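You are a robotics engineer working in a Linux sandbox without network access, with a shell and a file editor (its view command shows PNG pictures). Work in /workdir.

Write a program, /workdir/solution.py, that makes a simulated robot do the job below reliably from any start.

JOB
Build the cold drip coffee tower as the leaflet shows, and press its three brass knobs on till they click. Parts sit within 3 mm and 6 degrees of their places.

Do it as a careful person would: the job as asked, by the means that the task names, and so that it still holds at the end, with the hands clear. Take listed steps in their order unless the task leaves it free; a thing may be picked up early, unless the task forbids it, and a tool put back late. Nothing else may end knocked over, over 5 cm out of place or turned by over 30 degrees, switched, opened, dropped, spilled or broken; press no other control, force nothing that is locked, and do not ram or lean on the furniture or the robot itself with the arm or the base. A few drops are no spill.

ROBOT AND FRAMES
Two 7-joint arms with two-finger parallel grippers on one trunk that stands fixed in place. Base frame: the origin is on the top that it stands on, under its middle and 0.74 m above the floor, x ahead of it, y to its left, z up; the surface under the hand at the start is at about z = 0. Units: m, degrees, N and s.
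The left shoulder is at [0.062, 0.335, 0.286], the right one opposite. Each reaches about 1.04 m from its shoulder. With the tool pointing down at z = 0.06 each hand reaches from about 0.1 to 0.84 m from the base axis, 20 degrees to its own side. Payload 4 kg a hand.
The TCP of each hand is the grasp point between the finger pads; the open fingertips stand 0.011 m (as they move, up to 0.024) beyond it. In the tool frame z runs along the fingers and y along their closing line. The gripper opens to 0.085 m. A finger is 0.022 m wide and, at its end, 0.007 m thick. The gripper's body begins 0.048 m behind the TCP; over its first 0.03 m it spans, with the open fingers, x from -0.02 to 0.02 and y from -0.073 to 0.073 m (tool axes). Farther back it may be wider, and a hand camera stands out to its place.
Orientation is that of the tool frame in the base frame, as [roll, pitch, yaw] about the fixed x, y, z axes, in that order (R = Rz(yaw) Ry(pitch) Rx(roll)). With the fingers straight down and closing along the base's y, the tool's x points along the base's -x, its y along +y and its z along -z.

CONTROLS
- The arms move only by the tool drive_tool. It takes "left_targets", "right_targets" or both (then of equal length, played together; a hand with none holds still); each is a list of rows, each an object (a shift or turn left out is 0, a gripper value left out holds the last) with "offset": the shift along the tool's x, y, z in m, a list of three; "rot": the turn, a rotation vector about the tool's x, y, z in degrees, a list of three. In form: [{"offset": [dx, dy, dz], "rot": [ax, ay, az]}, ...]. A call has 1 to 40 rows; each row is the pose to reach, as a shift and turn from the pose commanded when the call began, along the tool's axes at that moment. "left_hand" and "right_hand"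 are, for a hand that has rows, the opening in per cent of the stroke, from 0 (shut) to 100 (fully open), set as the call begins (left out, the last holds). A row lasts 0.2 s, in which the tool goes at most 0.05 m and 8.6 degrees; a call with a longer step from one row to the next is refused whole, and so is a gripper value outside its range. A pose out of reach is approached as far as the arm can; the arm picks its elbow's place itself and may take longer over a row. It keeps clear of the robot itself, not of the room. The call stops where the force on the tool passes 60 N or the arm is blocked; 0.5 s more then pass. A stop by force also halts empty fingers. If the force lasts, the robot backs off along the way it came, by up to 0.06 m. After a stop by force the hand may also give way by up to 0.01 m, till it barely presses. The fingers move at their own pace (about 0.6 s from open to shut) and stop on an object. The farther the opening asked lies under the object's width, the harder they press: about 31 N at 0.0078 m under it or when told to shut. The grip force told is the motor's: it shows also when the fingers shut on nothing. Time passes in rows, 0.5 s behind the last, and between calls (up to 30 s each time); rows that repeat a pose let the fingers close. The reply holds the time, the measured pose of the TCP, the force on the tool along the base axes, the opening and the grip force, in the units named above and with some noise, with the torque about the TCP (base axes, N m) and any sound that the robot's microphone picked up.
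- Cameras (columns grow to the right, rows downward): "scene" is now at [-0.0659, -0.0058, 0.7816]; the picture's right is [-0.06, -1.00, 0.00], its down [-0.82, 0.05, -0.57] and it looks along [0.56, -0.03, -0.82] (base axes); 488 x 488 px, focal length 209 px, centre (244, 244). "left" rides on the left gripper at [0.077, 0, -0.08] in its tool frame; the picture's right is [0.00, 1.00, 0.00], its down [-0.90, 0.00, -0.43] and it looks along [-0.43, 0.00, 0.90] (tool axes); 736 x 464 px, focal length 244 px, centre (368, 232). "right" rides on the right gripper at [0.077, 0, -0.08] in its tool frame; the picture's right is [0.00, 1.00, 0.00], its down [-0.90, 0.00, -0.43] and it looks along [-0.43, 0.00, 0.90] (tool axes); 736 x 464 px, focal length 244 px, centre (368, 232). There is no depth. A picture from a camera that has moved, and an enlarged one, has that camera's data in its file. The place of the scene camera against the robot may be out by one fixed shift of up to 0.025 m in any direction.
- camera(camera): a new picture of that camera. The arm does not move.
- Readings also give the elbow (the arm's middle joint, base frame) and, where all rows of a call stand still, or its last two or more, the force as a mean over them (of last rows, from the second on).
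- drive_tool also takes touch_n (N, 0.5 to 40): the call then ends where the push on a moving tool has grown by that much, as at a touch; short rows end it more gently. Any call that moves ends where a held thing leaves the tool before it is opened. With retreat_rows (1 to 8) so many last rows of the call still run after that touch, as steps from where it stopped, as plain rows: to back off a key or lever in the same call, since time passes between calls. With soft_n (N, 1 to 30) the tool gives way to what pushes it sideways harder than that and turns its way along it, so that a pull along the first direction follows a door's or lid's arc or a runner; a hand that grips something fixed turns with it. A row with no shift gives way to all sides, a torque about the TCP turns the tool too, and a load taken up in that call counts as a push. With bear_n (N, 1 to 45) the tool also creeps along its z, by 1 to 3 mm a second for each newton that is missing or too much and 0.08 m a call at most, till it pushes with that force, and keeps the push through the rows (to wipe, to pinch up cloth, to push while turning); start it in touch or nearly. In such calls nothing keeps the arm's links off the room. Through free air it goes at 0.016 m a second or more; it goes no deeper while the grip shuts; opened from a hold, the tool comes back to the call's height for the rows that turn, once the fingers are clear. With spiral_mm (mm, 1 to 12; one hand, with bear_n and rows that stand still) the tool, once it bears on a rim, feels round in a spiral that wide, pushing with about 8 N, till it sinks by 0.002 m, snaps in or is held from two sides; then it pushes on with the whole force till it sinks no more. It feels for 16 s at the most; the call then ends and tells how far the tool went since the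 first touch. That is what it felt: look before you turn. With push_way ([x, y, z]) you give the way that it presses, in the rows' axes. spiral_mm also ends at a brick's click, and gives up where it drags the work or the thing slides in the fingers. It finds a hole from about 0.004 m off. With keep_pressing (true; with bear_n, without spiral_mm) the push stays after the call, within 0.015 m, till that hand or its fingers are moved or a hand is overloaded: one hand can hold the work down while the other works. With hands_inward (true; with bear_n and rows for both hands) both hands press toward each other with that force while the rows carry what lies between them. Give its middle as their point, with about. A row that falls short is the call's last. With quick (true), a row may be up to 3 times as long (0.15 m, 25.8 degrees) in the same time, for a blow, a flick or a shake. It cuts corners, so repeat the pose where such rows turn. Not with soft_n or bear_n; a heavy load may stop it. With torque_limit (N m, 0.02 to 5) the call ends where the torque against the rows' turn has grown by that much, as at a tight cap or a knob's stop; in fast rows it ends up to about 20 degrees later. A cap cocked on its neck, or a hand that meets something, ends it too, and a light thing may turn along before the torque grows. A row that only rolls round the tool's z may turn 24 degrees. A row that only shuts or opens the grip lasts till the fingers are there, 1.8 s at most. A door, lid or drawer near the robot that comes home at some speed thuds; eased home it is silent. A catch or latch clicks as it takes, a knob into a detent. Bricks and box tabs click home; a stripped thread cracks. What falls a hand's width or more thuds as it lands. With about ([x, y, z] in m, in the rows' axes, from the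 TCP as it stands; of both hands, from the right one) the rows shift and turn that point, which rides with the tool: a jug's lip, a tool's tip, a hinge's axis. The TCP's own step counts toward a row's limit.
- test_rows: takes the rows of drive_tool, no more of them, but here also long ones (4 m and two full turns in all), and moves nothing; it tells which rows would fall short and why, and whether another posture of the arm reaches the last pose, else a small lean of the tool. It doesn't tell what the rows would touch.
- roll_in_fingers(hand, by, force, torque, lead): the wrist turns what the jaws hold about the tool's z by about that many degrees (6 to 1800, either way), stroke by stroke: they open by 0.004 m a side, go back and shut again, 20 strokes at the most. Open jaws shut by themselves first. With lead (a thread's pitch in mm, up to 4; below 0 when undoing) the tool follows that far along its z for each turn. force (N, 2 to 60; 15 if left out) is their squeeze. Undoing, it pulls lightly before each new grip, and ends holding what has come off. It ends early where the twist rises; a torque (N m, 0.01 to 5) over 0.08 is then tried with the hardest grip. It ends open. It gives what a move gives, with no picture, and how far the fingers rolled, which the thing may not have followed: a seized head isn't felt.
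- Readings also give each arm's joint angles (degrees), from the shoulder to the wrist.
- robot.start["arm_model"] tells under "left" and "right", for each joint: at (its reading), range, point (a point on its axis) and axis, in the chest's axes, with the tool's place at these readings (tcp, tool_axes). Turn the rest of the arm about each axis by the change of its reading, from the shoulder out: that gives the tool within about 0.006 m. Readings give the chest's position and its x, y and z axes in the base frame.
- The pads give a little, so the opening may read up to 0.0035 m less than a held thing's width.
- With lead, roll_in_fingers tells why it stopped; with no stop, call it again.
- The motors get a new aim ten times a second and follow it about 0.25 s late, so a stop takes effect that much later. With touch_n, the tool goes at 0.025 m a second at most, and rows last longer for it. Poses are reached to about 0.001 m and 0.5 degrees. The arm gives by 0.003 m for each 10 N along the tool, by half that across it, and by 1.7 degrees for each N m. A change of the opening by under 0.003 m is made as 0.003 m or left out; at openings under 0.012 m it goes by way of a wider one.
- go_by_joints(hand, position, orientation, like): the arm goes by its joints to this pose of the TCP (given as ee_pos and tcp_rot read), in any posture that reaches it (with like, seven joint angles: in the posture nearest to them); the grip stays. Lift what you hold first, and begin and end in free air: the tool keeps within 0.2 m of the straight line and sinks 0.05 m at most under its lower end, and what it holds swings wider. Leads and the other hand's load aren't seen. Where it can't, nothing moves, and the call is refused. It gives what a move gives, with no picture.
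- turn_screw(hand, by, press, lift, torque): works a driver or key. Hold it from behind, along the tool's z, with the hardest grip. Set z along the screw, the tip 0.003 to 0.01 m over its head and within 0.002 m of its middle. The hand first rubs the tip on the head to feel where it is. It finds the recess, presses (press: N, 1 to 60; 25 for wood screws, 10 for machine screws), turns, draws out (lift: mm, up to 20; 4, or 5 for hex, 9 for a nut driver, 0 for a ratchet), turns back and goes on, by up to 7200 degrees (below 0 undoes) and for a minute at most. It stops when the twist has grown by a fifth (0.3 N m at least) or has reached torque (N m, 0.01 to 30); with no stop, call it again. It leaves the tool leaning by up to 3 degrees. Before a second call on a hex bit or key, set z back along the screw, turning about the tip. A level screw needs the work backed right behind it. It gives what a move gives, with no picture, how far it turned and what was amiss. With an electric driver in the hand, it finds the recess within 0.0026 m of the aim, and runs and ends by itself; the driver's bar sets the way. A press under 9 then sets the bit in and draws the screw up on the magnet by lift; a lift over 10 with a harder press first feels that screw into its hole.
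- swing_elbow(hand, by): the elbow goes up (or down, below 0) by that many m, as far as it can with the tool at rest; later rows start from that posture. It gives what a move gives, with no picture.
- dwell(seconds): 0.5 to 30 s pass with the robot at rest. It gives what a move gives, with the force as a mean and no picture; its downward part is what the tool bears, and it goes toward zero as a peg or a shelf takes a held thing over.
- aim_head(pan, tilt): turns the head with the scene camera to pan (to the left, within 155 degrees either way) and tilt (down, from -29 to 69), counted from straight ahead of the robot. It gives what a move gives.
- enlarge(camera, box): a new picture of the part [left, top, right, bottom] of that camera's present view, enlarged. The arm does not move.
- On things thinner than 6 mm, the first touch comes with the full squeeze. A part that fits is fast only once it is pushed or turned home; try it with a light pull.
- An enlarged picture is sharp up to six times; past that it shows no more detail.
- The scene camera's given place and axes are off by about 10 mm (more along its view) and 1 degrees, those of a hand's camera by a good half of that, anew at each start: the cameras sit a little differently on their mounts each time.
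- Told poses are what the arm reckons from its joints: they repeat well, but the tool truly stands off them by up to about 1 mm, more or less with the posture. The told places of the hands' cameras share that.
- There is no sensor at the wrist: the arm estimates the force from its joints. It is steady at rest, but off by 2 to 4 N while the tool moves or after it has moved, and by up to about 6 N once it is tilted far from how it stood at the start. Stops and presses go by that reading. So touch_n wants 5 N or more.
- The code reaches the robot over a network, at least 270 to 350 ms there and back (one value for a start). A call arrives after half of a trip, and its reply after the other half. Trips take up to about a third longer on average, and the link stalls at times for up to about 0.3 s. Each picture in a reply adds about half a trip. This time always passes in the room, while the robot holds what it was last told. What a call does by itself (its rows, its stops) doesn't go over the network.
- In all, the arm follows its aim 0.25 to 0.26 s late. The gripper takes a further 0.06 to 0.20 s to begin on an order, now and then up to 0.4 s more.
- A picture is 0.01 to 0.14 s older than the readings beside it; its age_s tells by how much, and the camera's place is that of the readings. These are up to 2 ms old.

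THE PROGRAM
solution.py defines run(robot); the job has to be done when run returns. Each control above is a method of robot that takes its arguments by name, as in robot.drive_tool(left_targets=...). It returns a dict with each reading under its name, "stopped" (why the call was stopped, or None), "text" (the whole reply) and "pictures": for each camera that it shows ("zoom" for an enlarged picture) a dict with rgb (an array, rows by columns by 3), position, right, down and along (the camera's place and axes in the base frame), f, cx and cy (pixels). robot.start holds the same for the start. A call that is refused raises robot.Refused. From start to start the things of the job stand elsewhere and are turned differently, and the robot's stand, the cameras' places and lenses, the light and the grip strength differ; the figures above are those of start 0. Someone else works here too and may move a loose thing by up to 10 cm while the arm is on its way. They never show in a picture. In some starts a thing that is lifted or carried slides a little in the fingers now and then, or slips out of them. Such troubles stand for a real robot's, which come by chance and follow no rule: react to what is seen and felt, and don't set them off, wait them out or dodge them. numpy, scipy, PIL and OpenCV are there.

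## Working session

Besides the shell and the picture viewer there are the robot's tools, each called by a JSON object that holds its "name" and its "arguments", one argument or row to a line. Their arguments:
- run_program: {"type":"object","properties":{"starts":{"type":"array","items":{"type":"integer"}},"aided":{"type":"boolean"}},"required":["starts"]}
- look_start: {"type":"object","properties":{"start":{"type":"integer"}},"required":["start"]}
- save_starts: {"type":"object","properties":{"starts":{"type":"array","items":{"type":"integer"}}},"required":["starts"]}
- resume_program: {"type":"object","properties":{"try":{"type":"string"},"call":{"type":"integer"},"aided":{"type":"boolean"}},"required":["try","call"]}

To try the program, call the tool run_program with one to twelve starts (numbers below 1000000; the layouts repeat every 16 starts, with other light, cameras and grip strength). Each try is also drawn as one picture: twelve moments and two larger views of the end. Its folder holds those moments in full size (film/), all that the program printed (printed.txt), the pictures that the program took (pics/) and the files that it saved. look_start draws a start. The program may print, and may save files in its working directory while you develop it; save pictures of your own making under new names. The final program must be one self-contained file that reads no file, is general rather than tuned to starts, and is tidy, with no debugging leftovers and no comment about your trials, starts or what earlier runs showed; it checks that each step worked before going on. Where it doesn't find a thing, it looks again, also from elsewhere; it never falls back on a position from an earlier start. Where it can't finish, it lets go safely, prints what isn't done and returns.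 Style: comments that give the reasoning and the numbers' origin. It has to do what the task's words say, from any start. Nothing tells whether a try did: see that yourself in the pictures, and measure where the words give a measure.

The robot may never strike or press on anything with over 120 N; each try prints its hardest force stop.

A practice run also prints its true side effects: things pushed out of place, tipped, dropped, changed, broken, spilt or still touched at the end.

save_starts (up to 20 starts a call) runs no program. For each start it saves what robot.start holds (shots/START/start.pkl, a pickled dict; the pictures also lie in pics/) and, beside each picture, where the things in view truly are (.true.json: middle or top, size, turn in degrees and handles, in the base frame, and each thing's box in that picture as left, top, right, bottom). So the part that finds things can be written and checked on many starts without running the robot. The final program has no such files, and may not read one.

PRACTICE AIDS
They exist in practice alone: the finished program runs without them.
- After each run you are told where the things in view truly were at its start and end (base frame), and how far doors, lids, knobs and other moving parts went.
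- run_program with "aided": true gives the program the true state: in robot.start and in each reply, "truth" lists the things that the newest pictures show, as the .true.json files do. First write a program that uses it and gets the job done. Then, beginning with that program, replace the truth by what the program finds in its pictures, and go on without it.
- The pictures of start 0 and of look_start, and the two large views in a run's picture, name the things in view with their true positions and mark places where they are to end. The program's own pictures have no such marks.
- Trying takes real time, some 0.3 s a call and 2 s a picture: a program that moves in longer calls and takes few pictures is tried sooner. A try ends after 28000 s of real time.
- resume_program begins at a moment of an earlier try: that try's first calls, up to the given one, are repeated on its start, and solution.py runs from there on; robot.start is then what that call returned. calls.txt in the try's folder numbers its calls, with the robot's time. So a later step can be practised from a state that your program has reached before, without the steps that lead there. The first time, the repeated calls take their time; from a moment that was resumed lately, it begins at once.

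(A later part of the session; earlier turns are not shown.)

```bash
cd /workdir; cat src/70_table.py src/80_job.py
```

```text
# ----------------------------------------------------------------------------------- the table

# Bold colours are sought first; what they take up is then ruled out for grey steel and glass.
SEARCH_ORDER = SHELF, BOWL, CUP, LID, NEEDLE, SHORT_POST, KNOB, SIEVE, LONG_POST, BEAKER
# Places to survey from, in the base plate's frame: two rows along the mat, high enough to pass
# over the 0.265 m leaflet. The box is the part of the picture that looks down past the fingers.
STATIONS = [(x, y, 0.332) for x, y in
            ((0, -0.04), (-0.22, -0.04), (-0.26, 0.12), (0, 0.12), (0.26, 0.12), (0.22, -0.04))]
DOWN_BOX = 145, 0, 591, 281
ON_MAT = [0.01, 0.01, 0.1 * MM, 0.1, 0.1, 2]  # slack of the base, which can only slide and spin
NUDGED = [3 * MM, 3 * MM, 1 * MM, 2, 2, 2]  # slack of a part that was seen before
TRUNK = 0.15  # what shows this near to the robot's axis is the robot itself


class Table:
    """What stands where, the looking that keeps it known, and the hand's way between things."""

    def __init__(self, arm):
        self.arm = arm
        self.tower = []  # the base, then the parts in their order
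        self.loose, self.holders = [], []
        self.doubtful = []  # finds that will do only if no better one turns up, with their merits
        self.clutter = np.zeros((0, 3))  # points of the leaflet and whatever else is no part
        self.bare = np.zeros((0, 3))  # places on the mat

    @property
    def things(self):
        return self.tower + self.loose

    def missing(self, shape):
        known = self.things + [self.arm.load] * bool(self.arm.load)
        return (sum(step.shape is shape for step in STEPS)
                - sum(thing.shape is shape for thing in known))

    def may_be(self, thing):
        """Whether a find is of a missing kind and has its room to itself."""
        return self.missing(thing.shape) and not any(overlap(thing, t) for t in self.things)

    def others(self, thing):
        return [other for other in self.things if other is not thing]

    def move(self, thing, seen):
        """Takes a thing to have slid to where it is seen, and with a part of the tower all of
        that. Returns the shift."""
        spin = turn(UP * turn_vector(seen.R @ thing.pose.R.T)[2])
        shift = Pose(level(seen.p) - spin @ level(thing.pose.p), spin)
        for moved in self.tower if thing in self.tower else [thing]:
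            moved.pose = shift @ moved.pose
        return shift

    def obstacles(self, but=None):
        # Print gives points some 20 mm apart and none on the margin, so each stands for a patch.
        patch = grid(*[spaced(-14 * MM, 14 * MM, 2 * MM)] * 2, [0])
        return np.vstack([(self.clutter[:, None] + patch).reshape(-1, 3)]
                         + [thing.skin for thing in self.others(but) + self.holders])

    def airspace(self):
        """What a travelling hand keeps over. Empty, it passes over the tallest loose part
        everywhere, since someone may have moved that. A missing part may stand on anything."""
        tops = [] if self.arm.load else [thing.skin[:, 2].max() for thing in self.loose]
        unknown = max([0] + [shape.height for shape in filter(self.missing, SEARCH_ORDER)])
        points = np.vstack([self.obstacles()] + [t.skin + UP * unknown for t in self.tower])
        return Heights(points, floor=min(max([MAT + unknown] + tops), MAT + LONG_POST.height))

    def moving_points(self):
        arm = self.arm
        points = hand_points(round(arm.opening, 2), 0)
        if arm.load:
            points = np.vstack([points, arm.load.pose.out(arm.load.shape.skin[::3])])
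        return points

    def travel(self, goal, opening=None):
        arm, heights = self.arm, self.airspace()
        for tries in range(4):
            # The arm goes its own way among the postures, and may wind a joint up to its stop.
            if arm.flipped or tries == 2:
                arm.go_home()
            if arm.fly(route(arm.pose, goal, self.moving_points(), heights), opening):
                return
            if arm.force > 12:
                arm.lift(0.05)
                raise Mishap('the hand met something on its way')
        raise Mishap('the arm did not get where it should')

    def hover(self, point, heading):
        """Points the hand down from as near to a point as its reach and the room allow."""
        heights = self.airspace()
        for share in np.linspace(0, 1, 21):
            tool = plumb_tool(point + share * level(HOME.p - point), heading)
            rise = heights.rise(with_forearm(tool, self.moving_points())) + 0.02
            tool = tool.shifted(UP * max(rise, 0))
            if not strain(tool):
                break
        self.travel(tool)

    def look_round(self, point, height, radius=0):
        """Three pictures of a place; turning the hand swings its camera round it. With a radius
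        they are enlarged to that, and taken from 50 mm further back for a more slanting view."""
        turns, views = np.array([70, 180, 290] if radius else [90, 180, 270]), []
        order = 1 if posture(self.arm.pose).roll > 0 else -1
        for heading in bearing(point - SHOULDER) + turns[::order]:
            self.hover(level(point) + UP * height - towards(heading) * 0.05 * bool(radius), heading)
            ball = point + radius * unit(grid(*[(-1, 0, 1)] * 3))
            views.append(self.arm.look(ball) if radius else self.arm.look(box=DOWN_BOX))
        return views

    def survey(self, shift=0.0, pairs=None):
        """Pictures of the whole mat. pairs, if given, takes wide pairs that show its surround."""
        arm, base, views = self.arm, self.tower[0].pose, []
        for station in STATIONS:
            self.hover(base.out(station + NORTH * shift), bearing(base.R[:, 1]))
            views.append(arm.look(box=DOWN_BOX))
            if pairs is not None and station[1] > 0:
                first = arm.look()
                aside = arm.pose.R[:, 1] * np.sign(arm.pose.into(HOME.p)[1]) * 0.022
                arm.drive([arm.pose.shifted(aside)])
                pairs.append((first, arm.look()))
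        return views

    def find_base(self):
        for shift, heading in product((0, 0.2), (135, 225, 60, 300)):
            self.hover(HOME.p + NORTH * shift, heading)
            view = self.arm.look()
            self.arm.camera.balance([view])
            for merit, base in search(BASE, [view], tiles(HOME.p, 0.55), []):
                if merit > SURE:
                    return base
        raise Mishap('the base is nowhere to be seen')

    def find_tower(self):
        """Finds the tower anew by its uppermost plate, in case it has been pushed."""
        plate = [thing for thing in self.tower if not thing.shape.round][-1]
        shape, pose = plate.shape, plate.pose
        views = self.look_round(plate.middle, pose.p[2] + 0.2)
        poses = [resting(shape, 0, bearing(pose.R[:, 0]) + by, pose.p[2])
                 for by in range(-45, 46, 5)]
        starts = [lead.pose for lead in leads(shape, views, tiles(pose.p, 0.15), poses, [])]
        seen = Thing(shape, pose)
        fit(seen, views, ON_MAT, [], starts=[pose] + starts)
        self.move(plate, seen.pose)

    def calibrate(self, base, views):
        """Fits the camera's place on its mount and the base's on the mat. Edges draw a fit from
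        some 20 mm only, so other first guesses are tried till every picture agrees."""
        middle, heading = level(base.middle), bearing(base.pose.R[:, 0])
        guesses = sorted(product((0, -0.015, 0.015), repeat=3), key=np.count_nonzero)
        for guess, spin in product(guesses, (0, 180)):
            self.arm.camera.set_error(np.r_[guess, 0, 0, 0])
            R = turn(UP * (heading + spin))
            base.pose = Pose(middle - R @ level(BASE.middle) + UP * MAT, R)
            for reach in 24, 12, 4, 2:
                refine(base, views, ON_MAT, reach=reach * MM, calibrate=True)
            merits = [support(base, [view]) for view in views if len(view.edges(base)[0]) > 100]
            # The right pose averages over 0.8; turned round, the outline alone gives 0.6.
            if min(merits, default=0) > SURE and np.mean(merits) > 0.72:
                return
        raise Mishap('the camera could not be calibrated on the base')

    def explore(self):
        """Finds the base, calibrates the camera on it, and finds all else."""
        base, pairs = self.find_base(), []
        self.tower = [base]
        views = self.survey(pairs=pairs)
        self.arm.camera.balance(views)
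        self.clutter = np.vstack([raised_points(*pair) for pair in pairs])
        # Seen from several sides, the camera's own offset comes apart from the base's place.
        self.calibrate(base, views + self.look_round(base.middle, 0.18))
        self.clutter = np.vstack([raised_points(*pair) for pair in pairs])
        self.note_bare_mat(views)
        self.take_stock(views, self.kit_tiles(0.22), standing)
        self.holders = [Thing(shape, Pose([*thing.pose.out(EAST * x)[:2], MAT],
                                          (base if thing.shape.round else thing).pose.R))
                        for thing in self.loose for shape, x in HOLDERS.get(thing.shape, ())]

    def kit_tiles(self, aside):
        base = self.tower[0].pose
        spots = tiles(base.p, 0.6)
        return spots[(np.abs(base.into(spots))[:, :2] < [aside + 0.25, aside]).all(1)]

    def note_bare_mat(self, views):
        spots = grid(spaced(-0.36, 0.36, 0.015), spaced(-0.2, 0.2, 0.015), [0])
        spots = self.tower[0].pose.out(spots)
        ring = spots[:, None] + circle(0, 0, 0.03, 0, 1)[0]
        votes = 0
        for view in views:
            pixels = view.project(ring)
            votes += (view.likeness(pixels, WHITE) * view.shows(pixels)).mean(1) > 0.85
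        self.bare = spots[votes >= 2]

    def take_stock(self, views, spots, way=fallen):
        """Checks the loose parts that the pictures show, and seeks the missing ones about the
        spots. From so far off a fallen part is easily misread, so it only counts as a lead."""
        for thing in list(self.loose):
            shown = sum(view.shows(view.project(thing.middle), 30)
                        and not view.blocked(thing.middle[None], self.others(thing))[0]
                        for view in views)
            if shown > 1 and fit(thing, views, NUDGED, self.others(thing)) < SURE:
                self.loose.remove(thing)
        unsure = []
        for shape in filter(self.missing, SEARCH_ORDER):
            wanted = self.missing(shape) + 2 * (way is fallen)
            for merit, thing in search(shape, views, spots, self.things, way, wanted):
                if way is standing and merit > SURE:
                    self.loose.append(thing)
                elif merit > FAINT and norm(level(thing.middle)) > TRUNK:
                    unsure.append((merit, thing))
        for lead in filter(self.may_be, ranked(unsure)):
            self.inspect(lead)
        # The picture pairs also gave points on the parts, which mustn't stay when those are gone.
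        parts = cKDTree(np.vstack([thing.skin[::9, :2] for thing in self.things]))
        self.clutter = self.clutter[(parts.query(self.clutter[:, :2])[0] > 0.03)
                                    | (self.clutter[:, 2] > 0.16)]

    def inspect(self, lead):
        """Looks closely at the place of a lead, and enters the part if it is there."""
        shape = lead.shape
        radius = norm(lead.skin - lead.middle).max() + 0.015
        views = self.look_round(lead.middle, 0.2, radius)
        spots = tiles(lead.middle, 0 if shape.round else TILE)
        for _, thing in search(shape, views, spots, self.things, anyhow):
            # A post's long edges fit just as well a little further along it.
            starts = [thing.pose.shifted(thing.pose.axis * by * MM) for by in (0, -4, 4, -8, 8)]
            merit = fit(thing, views, NUDGED, self.things, starts=starts)
            merit *= right_colour(thing, views, self.things)
            if merit > CERTAIN:
                self.loose.append(thing)
            elif merit > SURE:
                self.doubtful.append((merit, thing))

    def seek_missing(self):
        """Surveys anew, each time from other places, till no part is missing."""
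        for shift in 0.04, -0.06:
            if any(map(self.missing, SEARCH_ORDER)):
                self.take_stock(self.survey(shift), self.kit_tiles(0.28))
        for thing in filter(self.may_be, ranked(self.doubtful)):
            self.loose.append(thing)
        self.doubtful = []

    def in_the_way(self, thing):
        """Whether a part lies on or against one of another kind, or the tower."""
        outline = cKDTree(thing.skin[::9, :2])
        return any(outline.query(other.skin[::9, :2])[0].min() < 0.012
                   for other in self.things if other.shape is not thing.shape)

    def free_spots(self, thing):
        """Two places on the bare mat, with room round them and not far from a thing."""
        room = cKDTree(self.obstacles(thing)[::5, :2]).query(self.bare[:, :2])[0]
        merit = np.minimum(room, 0.1) - 0.1 * norm(self.bare - thing.middle)
        merit[room < 0.045] = -np.inf
        spots = []
        while len(spots) < 2 and np.isfinite(merit).any():
            spots.append(level(self.bare[np.argmax(merit)]))
            merit[norm(self.bare - spots[-1]) < 0.15] = -np.inf
        return spots


# ------------------------------------------------------------------------------------- the job

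TOUCH = 8  # N; clear of the force reading's 4 N of error in motion
# A part goes in from 1.5 mm off. If it stands on a rim thrice, the places round about are tried.
PROBES = [np.zeros(3)] * 3 + [towards(way) * 2 * MM for way in (0, 180, 60, 240, 120, 300)]
EASY, FAIR = 8, 18  # costs of a plan: upright and with some room; a quarter turn and room
TRIES = 8  # for each step, counting those that only stand a fallen part up again


class Builder:
    def __init__(self, robot):
        self.arm = Arm(robot)
        self.table = Table(self.arm)
        self.troubles = Mishap, robot.Refused
        self.failed = []  # poses of the hand from which a part could not be taken
        self.clicks = 0  # how many had been heard when the last part was picked up

    def build(self):
        self.arm.park_left_arm()
        self.arm.go_home()
        self.table.explore()
        self.table.seek_missing()
        for step in STEPS:
            self.insist(step)
            if step.shape is KNOB:
                self.press(self.table.tower[-1])

    def insist(self, step):
        trouble = None
        for _ in range(TRIES):
            try:
                if trouble is not None and self.recover(step, trouble):
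                    return
                trouble = None
                if self.attempt(step):
                    return
            except self.troubles as mishap:
                print(f'{step.shape.name}: {mishap}')
                trouble = self.arm.pose.p
        raise Mishap(f'the {step.shape.name} could not be fitted')

    def recover(self, step, place):
        """Frees the hand and looks at how things stand now. True if the part is home after all."""
        arm, table = self.arm, self.table
        if arm.load:
            self.put_aside()
            table.find_tower()
        views = table.look_round(place, 0.26)
        was_over = norm(level(place - self.home(step).p)) < 0.07
        if was_over and table.missing(step.shape) and self.is_home(step, views):
            return True
        table.take_stock(views, tiles(place, 0.17))
        table.seek_missing()
        return False

    def attempt(self, step):
        """Takes a part and fits it (True), or only puts it down in a better way (False)."""
        arm, table, plan = self.arm, self.table, self.choose(step)
        self.take(plan)
        self.clicks = arm.clicks
        placed = self.set_down(plan.leave @ plan.hold.pose, plan.goal)
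        view, final = arm.look(placed.skin), plan.goal.bearer in table.tower
        if final:
            if not self.is_home(step, [view]):
                raise Mishap('it is not seen in its place')
        elif fit(placed, [view], NUDGED, table.things) > SURE:
            table.loose.append(placed)
        else:
            raise Mishap('it did not stay as it was set down')
        return final

    # Where parts go.

    def bearer(self, step):
        return [thing for thing in self.table.tower if thing.shape is step.on][-1]

    def home(self, step):
        """The part's pose in the tower: lined up with its bearer, at the leaflet's height."""
        x, y, z = np.array(step.place) * MM
        under = self.bearer(step).pose
        R = turn(UP * bearing(under.R[:, 0]))
        return Pose(level(under.p) + R @ [x, y, MAT + z], R)

    def is_home(self, step, views):
        """Looks for the part in its place, and enters it as fitted or, if crooked, as loose."""
        table, home = self.table, self.home(step)
        thing = Thing(step.shape, home)
        starts = [home.shifted(UP * share * step.entry * MM) for share in (0, 0.5, 1)]
        if fit(thing, views, [2 * MM] * 3 + [3, 3, 1], table.things, starts=starts) < SURE:
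            return False
        if norm(thing.middle - home.out(step.shape.middle)) < 3 * MM and thing.tilt < 5:
            table.tower.append(Thing(step.shape, home))
            return True
        if len(views) > 1:
            table.loose.append(thing)
        return False

    def rests(self, thing, heights, choices=None):
        """Two lists of sites where a part can be put aside: standing, and lying.

        The hand tilts well only across the arm's direction, so a part is laid down pointing
        that way. From there it can be stood up with a tilt of some 45 degrees at either end.
        """
        shape, spots = thing.shape, self.table.free_spots(thing)

        def on_mat(tilt, ways):
            poses = [resting(shape, tilt, bearing(spot - SHOULDER) + way, MAT).shifted(spot)
                     for spot in spots for way in ways]
            return [Site(Thing(shape, pose), heights, choices=choices) for pose in poses
                    if heights.room(pose.out(shape.skin)) > 4]

        if shape is NEEDLE:
            yield [Site(Thing(shape, block.pose.shifted(UP * 2 * MM)), heights, block, shape.sunk,
                        choices) for block in self.table.holders if block.shape is BLOCK]
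        else:
            yield on_mat(0, [0] if shape.round else [-90, 0, 90, 180])
        if shape.round:
            yield on_mat(shape.fallen[0], [-105, -75, 75, 105])

    def plan(self, thing, step):
        """The first move on a part's easiest way into the tower. A hard way may be made easier
        by putting the part down and taking it anew, at most twice."""
        heights = Heights(self.table.obstacles(thing))
        start = Site(thing, heights, barred=self.failed)
        goals = [Site(Thing(step.shape, self.home(step)), heights, self.bearer(step),
                      step.entry * MM)]
        plan = easiest_move(start, goals)
        for sites in self.rests(thing, heights) if plan.cost > EASY else ():
            for site in sites:
                site.later = easiest_move(site, goals).cost + 2
            goals += sites
            plan = easiest_move(start, goals)
            if plan.cost < FAIR:
                break
        return plan

    def choose(self, step):
        """Of like parts the easiest is taken, but first one that lies in the way."""
        table = self.table
        plans = [self.plan(thing, step) for thing in table.loose if thing.shape is step.shape]
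        plans = [plan for plan in plans if np.isfinite(plan.cost)]
        if not plans:
            self.failed.clear()
            raise Mishap('none is to be seen where the hand can take it')
        return min(plans, key=lambda plan: (not table.in_the_way(plan.start.thing), plan.cost))

    # Handling.

    def take(self, plan):
        arm, table, thing, hold = self.arm, self.table, plan.start.thing, plan.hold
        opening = hold.width + plan.start.gap
        # The last look is from close by, with the fingertips 30 mm over the part. Fingers that
        # must open further do so only on the way down, where the plan has found room for it.
        rise = thing.skin[:, 2].max() + 0.03 - plan.take.out(UP * tip_reach(0))[2]
        table.travel(plan.take.shifted(UP * rise), opening if opening < arm.opening else None)
        # From here on the part is either got hold of, or has to be found anew.
        before = thing.pose
        table.loose.remove(thing)
        self.failed.append(plan.take)
        if fit(thing, [arm.look(thing.skin)], NUDGED, table.things) < SURE:
            raise Mishap('it is no longer where it was')
        if thing.tilt < 3:
            thing.pose = thing.pose.turned(swing(thing.pose.axis, before.axis), thing.middle)
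        tool = thing.pose @ before.inverse() @ plan.take
        arm.plumb(tool, TOUCH, opening=opening)
        # The edge of the mat may stop a finger a little early, which does no harm.
        reached = arm.is_at(tool, 5 * MM)
        if reached:
            arm.set_opening(0)
        if not reached or abs(arm.opening - hold.width) > 3.5 * MM:
            arm.set_opening(opening)
            arm.lift(rise)
            raise Mishap('the fingers did not get hold of it')
        self.failed.pop()
        arm.load = hold._replace(pose=hold.pose.shifted((tool.p - arm.pose.p)[2] * arm.pose.R[2]))

    def measure(self, bearer):
        """One picture tells how the part now sits in the fingers and where its bearer is, so
        that the errors of camera and arm drop out. Returns how far the bearer was out."""
        arm, table = self.arm, self.table
        held = Thing(arm.load.shape, arm.pose @ arm.load.pose)
        view = arm.look(np.vstack([thing.skin for thing in (held, bearer) if thing]))
        # The pads fix the part across their faces; it can slide down, and swing between them.
        across, pinch = arm.pose.R[:, 1], arm.pose.out(UP * (tip_reach(arm.opening) - 0.01))
        side = unit(np.cross(across, UP))
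        frame = np.c_[side, across, np.cross(side, across)]
        for swings in (0,), (-12, 12, -25, 25, -40, 40):
            starts = [(arm.pose @ arm.load.pose).turned(turn(across * by), pinch)
                      .shifted(-UP * slide * MM) for by in swings for slide in (0, 5, 10, 16)]
            if fit(held, [view], [1.5 * MM, 1 * MM, 4 * MM, 0.7, 2.5, 1], table.things, frame,
                   starts) > SURE:
                break
        arm.load = arm.load._replace(pose=arm.pose.inverse() @ held.pose)
        if not bearer:
            return Pose([0, 0, 0])
        seen, others = Thing(bearer.shape, bearer.pose), table.others(bearer) + [held]
        merit = fit(seen, [view], [3 * MM, 3 * MM, 0.4 * MM, 0.3, 0.3, 1], others)
        if merit < SURE and len(view.edges(bearer, others)[0]) > 80:
            raise Mishap(f'the {bearer.shape.name} is not where it was')
        return table.move(bearer, seen.pose)

    def set_down(self, goal, site):
        """Brings the load to a pose at a site, lets go, and rises. Returns the thing as it should
        stand."""
        arm, table, entry = self.arm, self.table, site.entry
        for aside in PROBES:
            over = (goal @ arm.load.pose.inverse()).shifted(UP * (entry + 0.02))
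            if arm.is_at(over, 0.02):
                arm.drive(line(arm.pose, over))
            else:
                table.travel(over)
            goal = self.measure(site.bearer) @ goal
            tool = goal @ arm.load.pose.inverse()
            # After a large correction, the part is measured again from where it then hangs.
            if norm(level(tool.p - arm.pose.p)) < 0.012 and angle(tool.axis, arm.pose.axis) < 8:
                if self.lower(tool.shifted(aside), entry):
                    break
                arm.lift(over.p[2] - arm.pose.p[2])
        else:
            raise Mishap('it would not go into its place')
        placed = Thing(arm.load.shape, goal)
        self.let_go(placed.skin[:, 2].max())
        return placed

    def lower(self, tool, entry):
        """Lowers the load till it touches. Tells whether it went in or stands on a rim."""
        arm = self.arm
        arm.plumb(tool.shifted(UP * (entry + 4 * MM)), TOUCH)
        arm.plumb(tool.shifted(-UP * (6 if entry else 14) * MM), TOUCH)
        return arm.pose.p[2] - tool.p[2] < (0.6 * entry if entry else 10 * MM)

    def let_go(self, top):
        """Opens just enough, and rises till the fingertips are 30 mm over a height."""
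        arm = self.arm
        width, arm.load = arm.load.width, None
        arm.set_opening(width + NARROW)
        arm.lift(max(top + 0.03 - arm.pose.out(UP * tip_reach(width))[2], 0.02))

    def put_aside(self):
        arm, table = self.arm, self.table
        held, heights = Thing(arm.load.shape, arm.pose @ arm.load.pose), Heights(table.obstacles())
        for sites in self.rests(held, heights, [arm.load]):
            for site in sites:
                site.settled(0)
            for site in sorted(sites, key=lambda site: site.costs[0]):
                if site.chosen[0]:
                    table.loose.append(self.set_down(site.chosen[0] @ arm.load.pose, site))
                    return
        self.put_anywhere()

    def put_anywhere(self):
        """The last resort: over the barest place, down till the load touches, and open."""
        arm = self.arm
        held = Thing(arm.load.shape, arm.pose @ arm.load.pose)
        for spot in self.table.free_spots(held)[:1]:
            self.table.travel(Pose(arm.pose.p + level(spot - held.middle), arm.pose.R))
        arm.plumb(Pose(level(arm.pose.p), arm.pose.R), TOUCH)
        self.let_go(arm.pose.p[2] + 0.06)

    def press(self, knob):
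        """Presses a knob with the shut fingertips till it clicks, which takes 12 to 20 N."""
        arm = self.arm
        tool = plumb_tool(knob.pose.out(UP * (KNOB.height + tip_reach(0))), heading_of(arm.pose))
        for force in 25, 38:
            if arm.clicks == self.clicks:
                self.table.travel(tool.shifted(UP * 0.012), opening=0)
                arm.plumb(tool.shifted(-UP * 0.02), force, step=1.5 * MM)
                arm.lift(0.025)
        if arm.clicks == self.clicks:
            print('Not sure: a knob was pressed with 38 N, but no click was heard.')

    def withdraw(self):
        """Sets down whatever is still held, and takes the hand clear of the tower."""
        arm = self.arm
        for action in self.put_aside, self.put_anywhere:
            if arm.load:
                with suppress(*self.troubles):
                    action()
        with suppress(*self.troubles):
            self.table.travel(HOME)


def run(robot):
    builder = Builder(robot)
    try:
        builder.build()
        print('The tower is built.')
    except builder.troubles as mishap:
        left = STEPS[max(len(builder.table.tower) - 1, 0):]
        print(f'Stopped: {mishap}. Not fitted:', ', '.join(step.shape.name for step in left))
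    builder.withdraw()
```

```bash
cd /workdir; cat dev/debug.py dev/faults.py dev/lib.py dev/ev.sh dev/lg.sh dev/sf.py dev/vv.py dev/ed.py dev/t14.py
```

```text
# ---- development only
import pickle, time, traceback, os
np.set_printoptions(precision=1, suppress=True, linewidth=250)
_D = dict(n=0, t=0.0, truth={}, arm=None)
def log(*a):
    with open('log.txt', 'a') as f: print(f"[{_D['t']:6.1f}]", *a, file=f)
_NAMES = {'long post':'long post','short post':'short post','tower shelf':'shelf','coffee beaker':'beaker','amber grounds cup':'cup','spreader sieve':'sieve','blue water bowl':'bowl','valve needle':'needle','bowl lid':'lid','brass knob':'knob','tower base':'base'}
def _err(thing):
    c = [(norm(thing.middle - k['centre']), k) for k in _D.get('last_truth') or [] if _NAMES.get(k['name']) == thing.shape.name]
    if not c: return ''
    e, k = min(c, key=lambda x: x[0])
    return f"err {(thing.middle - k['centre']) * 1e3} true tilt {k['tilt']}"
def _say(thing): return f"{thing.shape.name} {thing.middle * 1e3} tilt {thing.tilt:.1f} {_err(thing)}"
class _Robot:
    def __init__(s, robot): s.r = robot; s.start = robot.start; s.Refused = robot.Refused; s.calls = 0
    def __getattr__(s, name):
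        def call(**kw):
            s.calls += 1
            try: r = getattr(s.r, name)(**kw)
            except s.r.Refused as e:
                log('REFUSED', name, e); raise
            _D['t'] = r.get('time_s', _D['t'])
            if name == 'enlarge' and not _D['n']: log(list(r), r['text'], {k: v for k, v in r['pictures']['zoom'].items() if k != 'rgb'})
            if name == 'enlarge': _D['last_truth'] = r.get('truth'); _D['pic'] = r['pictures']['zoom']
            else:
                opts = {k: v for k, v in kw.items() if not k.endswith('targets')}
                heard = re.findall('heard:.*', r['text'])
                log(f'  #{s.calls}', name[:5], len(kw.get('right_targets', [])), {k: np.round(v, 1).tolist() for k, v in opts.items() if k != 'hand'}, '->', np.array(r['right_ee_pos']) * 1e3, 'F', r['right_wrist_force'], 'w', round(r['right_width'] * 1e3, 1), 'q', np.round(r['right_joint angles']).astype(int), 'ez', round(r['right_elbow'][2], 2), re.sub('stopped in (row .*?) : the force on the tool changed by as much.*', r'TOUCH \1', (r['stopped'] or '').replace('(right hand)', ''))[:200], *heard)
                if 'spiral_mm' in kw: log(r['text'][-300:])
            return r
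        return call
_look = Arm.look
def look(self, *a, **k):
    v = _look(self, *a, **k); _D['n'] += 1; v.n = _D['n']
    os.makedirs('v', exist_ok=True)
    pic = dict(_D['pic']); pic['rgb'] = cv2.imencode('.png', pic['rgb'])[1]
    pickle.dump(dict(pic=pic, p=v.tool.p, R=v.tool.R, w=self.opening, truth=_D['last_truth'], error=self.camera.error, white=self.camera.white), open(f"v/{v.n:03d}.pkl", 'wb'))
    return v
Arm.look = look
_fit = fit
def fit(thing, views, slack, others, frame=np.eye(3), starts=None):
    before = thing.middle; p0 = thing.pose
    m = _fit(thing, views, slack, others, frame, starts); _D['k'] = _D.get('k', 0) + 1
    pack = lambda t: (t.shape.name, t.pose.p, t.pose.R)
    pickle.dump(dict(thing=pack(thing), before=(p0.p, p0.R), views=[v.n for v in views], slack=slack, others=[pack(t) for t in others], frame=frame, starts=[(s.p, s.R) for s in starts or []], error=views[0].camera.error, white=views[0].camera.white, merit=m), open(f"v/fit{_D['k']:03d}.pkl", 'wb'))
    log(f"FIT{_D['k']}", [v.n for v in views], f'{m:.2f}', 'moved', (thing.middle - before) * 1e3, _say(thing))
    return m
_search = search
def search(shape, views, *a, **k):
    t0 = time.process_time(); F = _search(shape, views, *a, **k)
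    log('SEARCH', shape.name, [v.n for v in views], f'{time.process_time() - t0:.1f}s', *[f'\n          {m:.2f} {_say(t)}' for m, t in F]); return F
_choose = Builder.choose
def choose(self, step):
    t0 = time.process_time(); log('=====', step.shape.name, len(self.table.tower))
    pack = lambda t: (t.shape.name, t.pose.p, t.pose.R); T = self.table
    pickle.dump(dict(tower=[pack(t) for t in T.tower], loose=[pack(t) for t in T.loose], holders=[pack(t) for t in T.holders], failed=[(f.p, f.R) for f in self.failed], clutter=T.clutter, bare=T.bare, error=self.arm.camera.error, white=self.arm.camera.white), open(f"v/state{self.arm.robot.calls:03d}.pkl", 'wb'))
    plan = r = _choose(self, step); leave, thing, final = plan.leave, plan.start.thing, ('HOME' if plan.goal.bearer in T.tower else f'rest {plan.goal.thing.middle * 1e3} tilt {plan.goal.thing.tilt:.0f}')
    log('PLAN', _say(thing), f'cost {plan.cost:.2f} hold {plan.hold.cost:.1f} w {plan.hold.width * 1e3:.0f} pitch {angle(-plan.hold.pose.axis, UP):.0f} {final} take tilt {angle(plan.take.axis, -UP):.0f} head {bearing(-plan.take.R[:, 0]):.0f} leave tilt {angle(leave.axis, -UP):.0f} head {bearing(-leave.R[:, 0]):.0f} {time.process_time() - t0:.1f}s')
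    return r
Builder.choose = choose
_lower = Builder.lower
def lower(self, tool, entry):
    ok = _lower(self, tool, entry); log('LOWER', ok, (self.arm.pose.p - tool.p) * 1e3); return ok
Builder.lower = lower
_explore = Table.explore
def explore(self):
    _explore(self); c = self.arm.camera
    log('CAL', c.error[:3] * 1e3, np.degrees(c.error[3:]) * 10, c.white, self.tower[0].pose.p * 1e3, bearing(self.tower[0].pose.R[:, 0]), 'clutter', len(self.clutter), 'bare', len(self.bare))
Table.explore = explore
def print(*a, _p=print, **k):
    if 'file' not in k: log('PRINT', *a)
    _p(*a, **k)
_run = run
def run(robot):
    try: _run(_Robot(robot))
    except Exception:
        log(traceback.format_exc()); raise
    import resource; log('END cpu', time.process_time(), 'MB', resource.getrusage(0).ru_maxrss // 1024)


# ---- fault injection (development only)
_F = dict(drop={}, move=set(), tower=set(), armed=None)
def _schedule(robot):
    m = re.search(r'start(\d+)', os.getcwd())
    seed = int(m.group(1)) if m else int(abs(robot.start['right_ee_pos'][0] * 1e4 + robot.start['left_ee_pos'][1] * 1e6))
    rng = _F['rng'] = np.random.default_rng(seed)
    weights = np.array([1, 1, 1, 1, 1, 1, 2, 1, 1, 1, 1, 2, 2, 2, 1, 2, 2.])
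    for i in rng.choice(17, N_DROPS, replace=False, p=weights / weights.sum()): _F['drop'][int(i)] = rng.uniform(*DROP_SHARE)
    _F['move'] = set(rng.choice(17, N_MOVES, replace=False).tolist())
    if rng.uniform() < P_TOWER: _F['tower'] = {int(rng.integers(17))}
    log('FAULTS', os.getcwd(), seed, {k: round(v, 2) for k, v in sorted(_F['drop'].items())}, _F['move'], _F['tower'])
_take = Builder.take
def take(self, plan):
    i, rng = len(self.table.tower) - 1, _F['rng']
    _take(self, plan)
    if i in _F['drop']: _F['armed'] = _F['drop'].pop(i)
Builder.take = take
_choose2 = Builder.choose
def choose(self, step):
    T, rng = self.table, _F['rng']; i = len(T.tower) - 1
    if i in _F['move']:
        _F['move'].remove(i); thing = [t for t in T.loose if t.shape is step.shape][0]
        tree = cKDTree(T.obstacles(thing)[::5, :2])
        for _ in range(100):
            d = towards(rng.uniform(0, 360)) * rng.uniform(0.015, 0.1)
            if tree.query((thing.skin[::7] + d)[:, :2])[0].min() > 0.02:
                thing.pose = thing.pose.shifted(d); log('FAULT belief moved', thing.shape.name, d * 1e3); break
    if i in _F['tower']:
        _F['tower'].remove(i); d = towards(rng.uniform(0, 360)) * rng.uniform(0.008, 0.03)
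        T.move(T.tower[0], T.tower[0].pose.shifted(d)); log('FAULT tower belief moved', d * 1e3)
    return _choose2(self, step)
Builder.choose = choose
_travel = Table.travel
def travel(self, goal, opening=None):
    arm, rng = self.arm, _F['rng']
    if arm.load and _F['armed'] is not None:
        _F['armed'] = None; shape = arm.load.shape
        H, pts = Heights(self.obstacles(), floor=MAT), self.moving_points()
        tilt = rng.uniform(45, 75) if rng.uniform() < P_TILT else 0
        inward = unit(level(self.tower[0].middle - arm.pose.p))
        for tries in range(300):
            up = arm.pose.shifted(UP * (rng.uniform(0.03, 0.05) + tries * 0.0004 if shape.glass or tilt else rng.uniform(0.06, 0.13)))
            to = up.turned(turn(towards(rng.uniform(0, 360)) * tilt), (up @ arm.load.pose).out(shape.middle)).shifted(inward * rng.uniform(0, 0.05))
            way = line(up, to)
            if all(H.room(with_forearm(p, pts)) > 3 and not strain(p) for p in way) and (up @ arm.load.pose).p[2] > 0.04: break
        else: way = [up]
        arm.drive(line(arm.pose, up, ROW_RISE)); arm.fly(way); log('FAULT drop', shape.name, round(tilt), arm.pose.p * 1e3)
        arm.drive([arm.pose] * 2, arm.load.width + 0.012)
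        arm.drive(line(arm.pose, arm.pose.shifted(UP * 0.05), 0.02)); arm.drive([arm.pose] * 3, 0)
        log('FAULT did not drop')
    return _travel(self, goal, opening)
Table.travel = travel
_run2 = run
def run(robot):
    _schedule(robot); _run2(robot)
N_DROPS, N_MOVES, P_TOWER, DROP_SHARE, P_TILT = 4, 0, 0.0, (0.15, 0.8), 0.75
import glob,pickle,sys,os
src=''.join(open(f).read() for f in sorted(glob.glob('/workdir/src/[0-9]*.py')))
exec(compile(src,'/workdir/dev/all.py','exec'),globals()); open('/workdir/dev/all.py','w').write(src)
NAMES={'long post':LONG_POST,'short post':SHORT_POST,'tower shelf':SHELF,'coffee beaker':BEAKER,'amber grounds cup':CUP,'spreader sieve':SIEVE,'blue water bowl':BOWL,'valve needle':NEEDLE,'bowl lid':LID,'brass knob':KNOB,'tower base':BASE}
def load(f,cam):
    d=pickle.load(open(f,'rb')); v=View(d['pic'],cam,Pose(d['p'],d['R']),d['w']); v.truth=d.get('truth'); v.file=f; return v
def from_truth(t):
    s=NAMES[t['name']]; R=turn(UP*t['yaw']); return Thing(s,Pose(np.array(t['centre'])-R@s.middle,R))
def draw(v,things,others=(),sc=1,crop=None):
    im=cv2.resize(v.rgb,None,fx=sc,fy=sc,interpolation=cv2.INTER_CUBIC)
    for t in things:
        for p in v.edges(t,others)[1]: cv2.circle(im,tuple(int(round(c)) for c in (p+.5)*sc-.5),1,(255,0,255),-1)
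    if crop:
        c=((v.project(things[0].middle)+.5)*sc).astype(int); im=cv2.copyMakeBorder(im,crop,crop,crop,crop,0); c=np.clip(c,0,v.size*sc-1)
        im=im[c[1]+crop//2:c[1]+crop//2+crop,c[0]+crop//2:c[0]+crop//2+crop].copy()
    return im
def save(name,ims,cols):
    ims=list(ims)
    while len(ims)%cols: ims.append(ims[0]*0)
    cv2.imwrite(name,np.vstack([np.hstack(ims[i:i+cols]) for i in range(0,len(ims),cols)])[:,:,::-1])
def label(im,s):
    cv2.putText(im,s,(2,12),0,.42,(255,255,0),1); return im
np.set_printoptions(precision=2,suppress=True,linewidth=200)
def calib(run):
    cam=Camera(); V=[load(f,cam) for f in sorted(glob.glob(run+'/*cal[012].pkl'))]
    o=V[0].tool.p*[1,1,0]+UP*MAT; b=Thing(BASE,Pose(o,turn(UP*135)))
    refine(b,V,[.01,.01,1e-4,.1,.1,2],reach=.008,calibrate=True); refine(b,V,[.01,.01,1e-4,.1,.1,2],reach=.002,calibrate=True)
    ring=b.pose.out(circle(0,.012,.12,0,.005)[0]); px=np.vstack([v.sample(v.smooth,v.project(ring)[None])[0][v.shows(v.project(ring))&~v.blocked(ring,[])] for v in V])
    px=px[px.min(1)>.7*px.max(1)]; cam.white=np.median(px[px.sum(1)>=np.median(px.sum(1))],0)
    return cam,b,V
def calib2(run):
    cam,b,V=calib(run); S=[load(f,cam) for f in sorted(glob.glob(run+'/survey*.pkl'))]
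    refine(b,V+S,[.01,.01,1e-4,.1,.1,2],reach=.004,calibrate=True)
    return cam,b,V,S
def draw2(v,t,others=(),size=380):
    pts,px,ac=v.edges(t,others); near=max(1.3,.5*MM*v.f/norm(t.middle-v.pose.p))
    gap,clear=v.nearest_edges(px,ac,.6*near); ok=(np.abs(gap)<near)&(clear>.3)
    lo,hi=px.min(0),px.max(0); c=(lo+hi)/2; sc=size/((hi-lo).max()*1.15)
    M=np.array([[sc,0,size/2-sc*c[0]],[0,sc,size/2-sc*c[1]]]); im=cv2.warpAffine(v.rgb,M,(size,size),flags=cv2.INTER_CUBIC)
    im=(255*(im/255.)**.7).astype(np.uint8)
    for p,o in zip(px,ok): cv2.circle(im,tuple(int(round(x)) for x in M@[*p,1]),1,(0,255,0) if o else (255,0,255),-1)
    return im
SH={s.name:s for s in [*NAMES.values(),PEG,BLOCK,RAIL]}
def unpack(t): return Thing(SH[t[0]],Pose(t[1],t[2]))
def loadv(run,n,cam=None):
    d=pickle.load(open(f'/workdir/runs/{run}/v/{n:03d}.pkl','rb')); pic=dict(d['pic']); pic['rgb']=cv2.imdecode(pic['rgb'],1)
    if cam is None: cam=Camera(); cam.set_error(d['error']); cam.white=d['white']
    v=View(pic,cam,Pose(d['p'],d['R']),d['w']); v.truth=d.get('truth'); v.n=n; return v
def loadfit(run,k):
    d=pickle.load(open(f'/workdir/runs/{run}/v/fit{k:03d}.pkl','rb')); cam=Camera(); cam.set_error(d['error']); cam.white=d['white']
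    d['V']=[loadv(run,n,cam) for n in d['views']]; d['t']=unpack(d['thing']); d['O']=[unpack(o) for o in d['others']]
    d['t0']=Thing(d['t'].shape,Pose(*d['before'])); d['S']=[Pose(*s) for s in d['starts']] or None; return d
#!/bin/bash
# ev.sh RUN t0 t1 : events only
awk -v a=$2 -v b=$3 '/^\[/{t=substr($0,2,index($0,"]")-2)+0} t>=a&&t<=b' /workdir/runs/$1/log.txt | grep -v '   #' | awk '/SEARCH/{printf "%s",$0; getline x; print " ::" x; next} /^ /{next} /FIT[0-9]+ \[[0-9]+, /{if ($0!~/\] 0\.[0-4]/) next} /=====/{next} {print}' | tr -s ' ' | cut -c1-${W:-200}
#!/bin/bash
# lg.sh RUN from_time to_time [all] : compact log
awk -v a=$2 -v b=$3 '/^\[/{t=substr($0,2,index($0,"]")-2)+0} t>=a&&t<=b' /workdir/runs/$1/log.txt | { if [ -z "$4" ]; then grep -v '   #'; else cat; fi; } | tr -s ' ' | cut -c1-${W:-190}
# sf.py run k k k ... : draws the fits
from lib import *
run=sys.argv[1]; ims=[]
for k in sys.argv[2:]:
    if '_' in k: run=k; continue
    d=loadfit(run,int(k))
    for v in d['V']:
        if len(v.edges(d['t'],d['O'])[0])>2: ims.append(label(draw2(v,d['t'],d['O'],420),f"{run[4:]} fit{k} v{v.n} {d['t'].shape.name} {d['merit']:.2f}"))
save('/workdir/pics/sf.png',ims,min(3,len(ims)))
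import sys; sys.path.insert(0,'/workdir/dev')
from lib import *
run=sys.argv[1]; ns=list(map(int,sys.argv[2:]))
save('/workdir/pics/sf.png',[label(cv2.resize(loadv(run,n).rgb,(552,348),interpolation=cv2.INTER_AREA),str(n)) for n in ns],3)
def sub(p,a,b):
    import glob
    p=glob.glob(f'/workdir/src/{p}*')[0] if '/' not in p else '/workdir/'+p
    s=open(p).read(); assert s.count(a)==1,(p,a,s.count(a)); open(p,'w').write(s.replace(a,b))
from lib import *
import time
def states(run):
    out={}
    for f in sorted(glob.glob(f'/workdir/runs/{run}/v/state*.pkl')):
        d=pickle.load(open(f,'rb')); out.setdefault(len(d['tower'])-1,d)
    return out
def builder(d):
    B=Builder.__new__(Builder); T=B.table=Table(None); B.failed=[]
    T.tower,T.loose,T.holders=([unpack(t) for t in d[k]] for k in ('tower','loose','holders')); T.clutter,T.bare=d['clutter'],d['bare']
    return B,T
def show(B,step):
    t0=time.process_time()
    try: plan=B.choose(step)
    except Mishap as e: return None,f'NONE {time.process_time()-t0:.0f}s'
    h=plan.hold
    return plan,f"c{plan.cost:4.1f} h{h.cost:.1f} p{angle(-h.pose.axis,UP):.0f} t{angle(plan.take.axis,-UP):.0f}/{angle(plan.leave.axis,-UP):.0f} {'HOME' if not plan.goal.later else 'rest%.0f'%plan.goal.thing.tilt} {time.process_time()-t0:.0f}s"
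def scene(rng,i,tilt):
    runs=sorted(r.split('/')[-1] for r in glob.glob('/workdir/runs/014*')); step=STEPS[i]
    run=rng.choice(runs); B,T=builder(states(run)[i]); same=[t for t in T.loose if t.shape is step.shape]; old=same[0]
    T.loose.remove(old); tree=cKDTree(T.obstacles()[::3,:2]); rest=same[1:]
    for _ in range(200):
        spot=old.middle+rng.uniform(0,.8)*(T.tower[0].middle-old.middle)+rng.normal(0,.04,3)
        t=Thing(step.shape,resting(step.shape,tilt,rng.uniform(0,360),MAT).shifted(level(spot)))
        gap=tree.query(t.skin[::5,:2])[0].min()
        if gap>.001: break
    T.loose.append(t); T.holders+=rest; T.loose=[x for x in T.loose if x not in rest]
    return B,T,t,run,gap
if __name__=='__main__':
    for i in map(int,sys.argv[3:]):
      step=STEPS[i]
      for tilt in step.shape.fallen if step.shape.round else (0,):
        for rep in range(int(sys.argv[2])):
            seed=[int(sys.argv[1]),i,tilt,rep]
            B,T,t,run,gap=scene(np.random.default_rng(seed),i,tilt); out=[]
            for _ in range(5):
                plan,s=show(B,step); out.append(s)
                if not plan or not plan.goal.later: break
                T.loose.remove(t); t=plan.goal.thing; T.loose.append(t)
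            print(seed,step.shape.name,f'gap {gap*1e3:.0f}',' => '.join(out),flush=True)
```

```bash
cd /workdir; grep -n "FAULT\|PRINT" runs/018_start74/log.txt | cut -c1-160; echo; dev/ev.sh 018_start74 990 1500 | head -60
```

```text
1:[   0.0] FAULTS /workdir/runs/018_start74 74 {9: 0.78, 10: 0.15, 12: 0.64, 15: 0.49} set() set()
193:[ 342.9] FAULT drop short post 74 [168.7  29.1 116.9]
197:[ 347.8] PRINT short post: it slipped out of the fingers
294:[ 579.0] FAULT drop shelf 74 [204.2 113.5  68.2]
298:[ 583.8] PRINT shelf: it slipped out of the fingers
438:[1004.7] FAULT drop knob 0 [310.1  -4.4 164.4]
442:[1009.2] PRINT knob: it slipped out of the fingers
463:[1074.0] PRINT knob: it is no longer where it was
499:[1162.1] PRINT knob: none is to be seen where the hand can take it
506:[1185.3] PRINT knob: none is to be seen where the hand can take it
514:[1209.7] PRINT knob: none is to be seen where the hand can take it
522:[1234.5] PRINT knob: none is to be seen where the hand can take it
530:[1258.5] PRINT knob: none is to be seen where the hand can take it
538:[1283.9] PRINT knob: none is to be seen where the hand can take it
546:[1309.1] PRINT knob: none is to be seen where the hand can take it
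554:[1333.8] PRINT knob: none is to be seen where the hand can take it
555:[1333.8] PRINT Stopped: the knob could not be fitted. Not fitted: knob, bowl, needle, lid

[ 996.3] FIT91 [109] 0.88 moved [-0. 0.3 -0.3] knob [293.9 8.9 17.9] tilt 0.8 err [ 25.9 -74.1 -0.1] true tilt 0
[1004.7] FAULT drop knob 0 [310.1 -4.4 164.4]
[1009.2] PRINT knob: it slipped out of the fingers
[1025.2] SEARCH knob [110, 111, 112] 4.8s :: 0.87 knob [267.4 83. 17.7] tilt 1.5 err [-0.6 -0. -0.3] true tilt 0 
[1050.6] SEARCH knob [113, 114, 115] 8.5s :: 0.91 knob [267.6 83. 18.1] tilt 0.5 err [-0.4 -0. 0.1] true tilt 0
[1050.6] PLAN knob [267.6 83. 18.1] tilt 0.5 err [-0.4 -0. 0.1] true tilt 0 cost 0.87 hold 0.0 w 18 pitch 0 HOME take tilt 1 head -114 leave tilt 0 head -95 8.0s
[1074.0] FIT95 [116] 0.22 moved [0. 0. 0.] knob [267.6 83. 18.1] tilt 0.5 err [74.6 29. 0.1] true tilt 0
[1074.0] PRINT knob: it is no longer where it was
[1089.2] SEARCH knob [117, 118, 119] 4.1s :: 0.82 knob [188.5 51.8 18. ] tilt 1.3 err [-0.5 -0.2 -0. ] true tilt 0 
[1113.4] SEARCH knob [120, 121, 122] 7.1s :: 0.93 knob [188.9 51.9 18.4] tilt 0.7 err [-0.1 -0.1 0.4] true tilt 0
[1113.4] PLAN knob [188.9 51.9 18.4] tilt 0.7 err [-0.1 -0.1 0.4] true tilt 0 cost 1.18 hold 0.0 w 18 pitch 0 HOME take tilt 1 head -106 leave tilt 0 head -95 8.0s
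[1135.0] FIT99 [123] 0.87 moved [-0.3 -0.6 -1.1] knob [188.6 51.3 17.3] tilt 0.6 err [-0.4 -0.7 -0.7] true tilt 0
[1144.7] FIT100 [124] 0.82 moved [-0.6 -0.9 -0. ] knob [404.9 -64.7 273.6] tilt 1.0 err [-1.1 -1.7 -0.4] true tilt 1
[1144.7] FIT101 [124] 0.81 moved [0.8 0.4 0.3] shelf [ 429.6 -107.5 227.3] tilt 0.0 err [-0.4 -0.5 0.3] true tilt 0
[1150.0] LOWER True [-0.2 0.6 1.2]
[1153.1] FIT102 [125] 0.89 moved [-0.9 -0.5 0.5] knob [406.1 -62.8 242. ] tilt 0.6 err [-0.9 -0.8 -1. ] true tilt 0
[1162.1] PRINT knob: none is to be seen where the hand can take it
[1185.3] PRINT knob: none is to be seen where the hand can take it
[1209.7] PRINT knob: none is to be seen where the hand can take it
[1234.5] PRINT knob: none is to be seen where the hand can take it
[1258.5] PRINT knob: none is to be seen where the hand can take it
[1283.9] PRINT knob: none is to be seen where the hand can take it
[1309.1] PRINT knob: none is to be seen where the hand can take it
[1333.8] PRINT knob: none is to be seen where the hand can take it
[1333.8] PRINT Stopped: the knob could not be fitted. Not fitted: knob, bowl, needle, lid
[1347.7] END cpu 421.761692529 MB 391
```

```bash
cd /workdir; dev/ev.sh 018_start74 570 1000 | head -50; ls runs/018_start74/v/state* | tail -12; ls runs/018_start74 runs/018_start74/film; cat dev/t28.py
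```

```text
[ 579.0] FAULT drop shelf 74 [204.2 113.5 68.2]
[ 583.8] PRINT shelf: it slipped out of the fingers
[ 603.2] FIT63 [67, 68, 69] 0.18 moved [0. 0. 0.] knob [267.6 83. 17.9] tilt 1.2 err [-1.4 0. -0.1] true tilt 0
[ 603.2] SEARCH shelf [67, 68, 69] 10.8s :: 0.79 shelf [271.4 127.7 27.4] tilt 15.4 err [-0.6 -0.3 0.4] true tilt 15 
[ 603.2] SEARCH knob [67, 68, 69] 0.7s :: 0.09 knob [282.5 -41.2 15.6] tilt 97.7 err [ 7.5 -13.2 -2.4] true tilt 0
[ 634.9] SEARCH shelf [70, 71, 72] 9.2s :: 0.78 shelf [271.7 127.7 27. ] tilt 15.3 err [-0.3 -0.3 0. ] true tilt 15
[ 668.4] SEARCH knob [73, 74, 75, 76, 77, 78] 26.7s :: 0.60 knob [ 359.6 -380.7 10.8] tilt 67.7 err [ 84.6 -352.7 -7.2] true tilt 0 
[ 712.5] SEARCH knob [79, 80, 81] 7.1s :: 0.43 knob [ 334.2 -351.8 17.7] tilt 76.9 err [ 59.2 -323.8 -0.3] true tilt 0
[ 742.4] SEARCH knob [82, 83, 84] 19.0s :: 0.64 knob [ 478.4 -110.9 38.5] tilt 97.7 err [203.4 -82.9 20.5] true tilt 0
[ 781.4] SEARCH knob [85, 86, 87] 6.0s :: 0.33 knob [ 324. -372.8 14.4] tilt 107.3 err [ 49. -344.8 -3.6] true tilt 0
[ 781.4] FIT73 [85, 86, 87] 0.43 moved [0. 0. 0.] knob [ 324. -372.8 14.4] tilt 107.3 err [ 49. -344.8 -3.6] true tilt 0
[ 814.2] SEARCH knob [88, 89, 90, 91, 92, 93] 21.6s :: 0.53 knob [ 318.5 -369. 15.8] tilt 20.8 err [ 43.5 -341. -2.2] true tilt 0 
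[ 853.5] SEARCH knob [94, 95, 96] 5.6s :: 0.41 knob [ 337.9 -356. 10.7] tilt 80.4 err [ 62.9 -328. -7.3] true tilt 0
[ 880.2] SEARCH knob [97, 98, 99] 5.9s :: 0.37 knob [ 353.7 -378.4 17.3] tilt 107.8 err [ 78.7 -350.4 -0.7] true tilt 0
[ 880.2] FIT81 [97, 98, 99] 0.46 moved [0. 0. 0.] knob [ 353.7 -378.4 17.3] tilt 107.8 err [ 78.7 -350.4 -0.7] true tilt 0
[ 907.8] SEARCH knob [100, 101, 102] 6.3s :: 0.40 knob [ 361.9 -376.5 19.8] tilt 75.6 err [ 86.9 -348.5 1.8] true tilt 0
[ 907.8] PLAN shelf [271.3 127.5 27.3] tilt 15.2 err [-0.7 -0.5 0.3] true tilt 15 cost 5.94 hold 2.0 w 41 pitch 0 HOME take tilt 15 head -54 leave tilt 0 head -45 0.1s
[ 925.7] FIT83 [103] 0.88 moved [ 0.4 0.4 -0.3] shelf [271.8 127.9 27. ] tilt 15.2 err [-0.2 -0.1 0. ] true tilt 15
[ 936.3] FIT84 [104] 0.82 moved [-0.5 -0.3 0. ] shelf [ 427.3 -106.4 268.7] tilt 0.0 err [-0.7 -0.4 -0.3] true tilt 0
[ 936.3] FIT85 [104] 0.82 moved [-0.1 -0.9 0. ] shelf [ 428.6 -108.1 133. ] tilt 0.0 err [-1.4 -0.1 0. ] true tilt 0
[ 941.9] LOWER True [0.7 0.1 0.4]
[ 944.8] FIT86 [105] 0.80 moved [0.3 0. 0.1] shelf [ 428.9 -108.1 227.1] tilt 0.0 err [-1.1 -0.1 0.1] true tilt 0
[ 944.8] PLAN knob [274.2 -28.2 18.5] tilt 1.0 err [-0.8 -0.2 0.5] true tilt 0 cost 1.70 hold 0.0 w 18 pitch 0 HOME take tilt 1 head -130 leave tilt 0 head -145 8.4s
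[ 959.3] FIT87 [106] 0.89 moved [-0.5 -0.2 -1.4] knob [273.8 -28.4 17.1] tilt 0.8 err [-1.2 -0.4 -0.9] true tilt 0
[ 969.1] FIT88 [107] 0.77 moved [-1.2 -0.3 -2.2] knob [ 404. -133.7 271.3] tilt 0.2 err [-2. -0.7 -1.7] true tilt 1
[ 969.1] FIT89 [107] 0.84 moved [0.2 0.2 0.2] shelf [ 428.8 -107.9 227.2] tilt 0.2 err [-1.2 0.1 0.2] true tilt 0
[ 974.1] LOWER True [1. 0.1 0.3]
[ 977.0] FIT90 [108] 0.85 moved [-0.5 0.6 0.5] knob [ 404.4 -131.5 242. ] tilt 0.7 err [-1.6 -0.5 -1. ] true tilt 0
[ 986.1] PLAN knob [293.9 8.5 18.2] tilt 1.0 err [ 25.9 -74.5 0.2] true tilt 0 cost 0.99 hold 0.0 w 18 pitch 0 HOME take tilt 1 head 170 leave tilt 0 head -95 6.1s
[ 996.3] FIT91 [109] 0.88 moved [-0. 0.3 -0.3] knob [293.9 8.9 17.9] tilt 0.8 err [ 25.9 -74.1 -0.1] true tilt 0
runs/018_start74/v/state314.pkl
runs/018_start74/v/state328.pkl
runs/018_start74/v/state350.pkl
runs/018_start74/v/state365.pkl
runs/018_start74/v/state379.pkl
runs/018_start74/v/state385.pkl
runs/018_start74/v/state392.pkl
runs/018_start74/v/state399.pkl
runs/018_start74/v/state406.pkl
runs/018_start74/v/state413.pkl
runs/018_start74/v/state420.pkl
runs/018_start74/v/state427.pkl
runs/018_start74:
calls.txt
film
film.png
log.txt
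pics
printed.txt
solution.py
v

runs/018_start74/film:
00_0s.png
01_48s.png
02_70s.png
03_144s.png
04_209s.png
05_291s.png
06_368s.png
07_559s.png
08_782s.png
09_1051s.png
10_1175s.png
11_1348s.png
from t14 import *
import lib
d=pickle.load(open('/workdir/runs/015_start49/v/state276.pkl','rb')); B,T=builder(d)
for extra,wide in ([],.009),([15,-15,25,-25],.016),([15,-15,25,-25],.009):
    lib.PITCHES[:]=lib.PITCHES[:22]+extra; lib.WIDE=wide; holds.cache_clear()
    print(extra,wide,show(B,STEPS[13])[1],flush=True)
```

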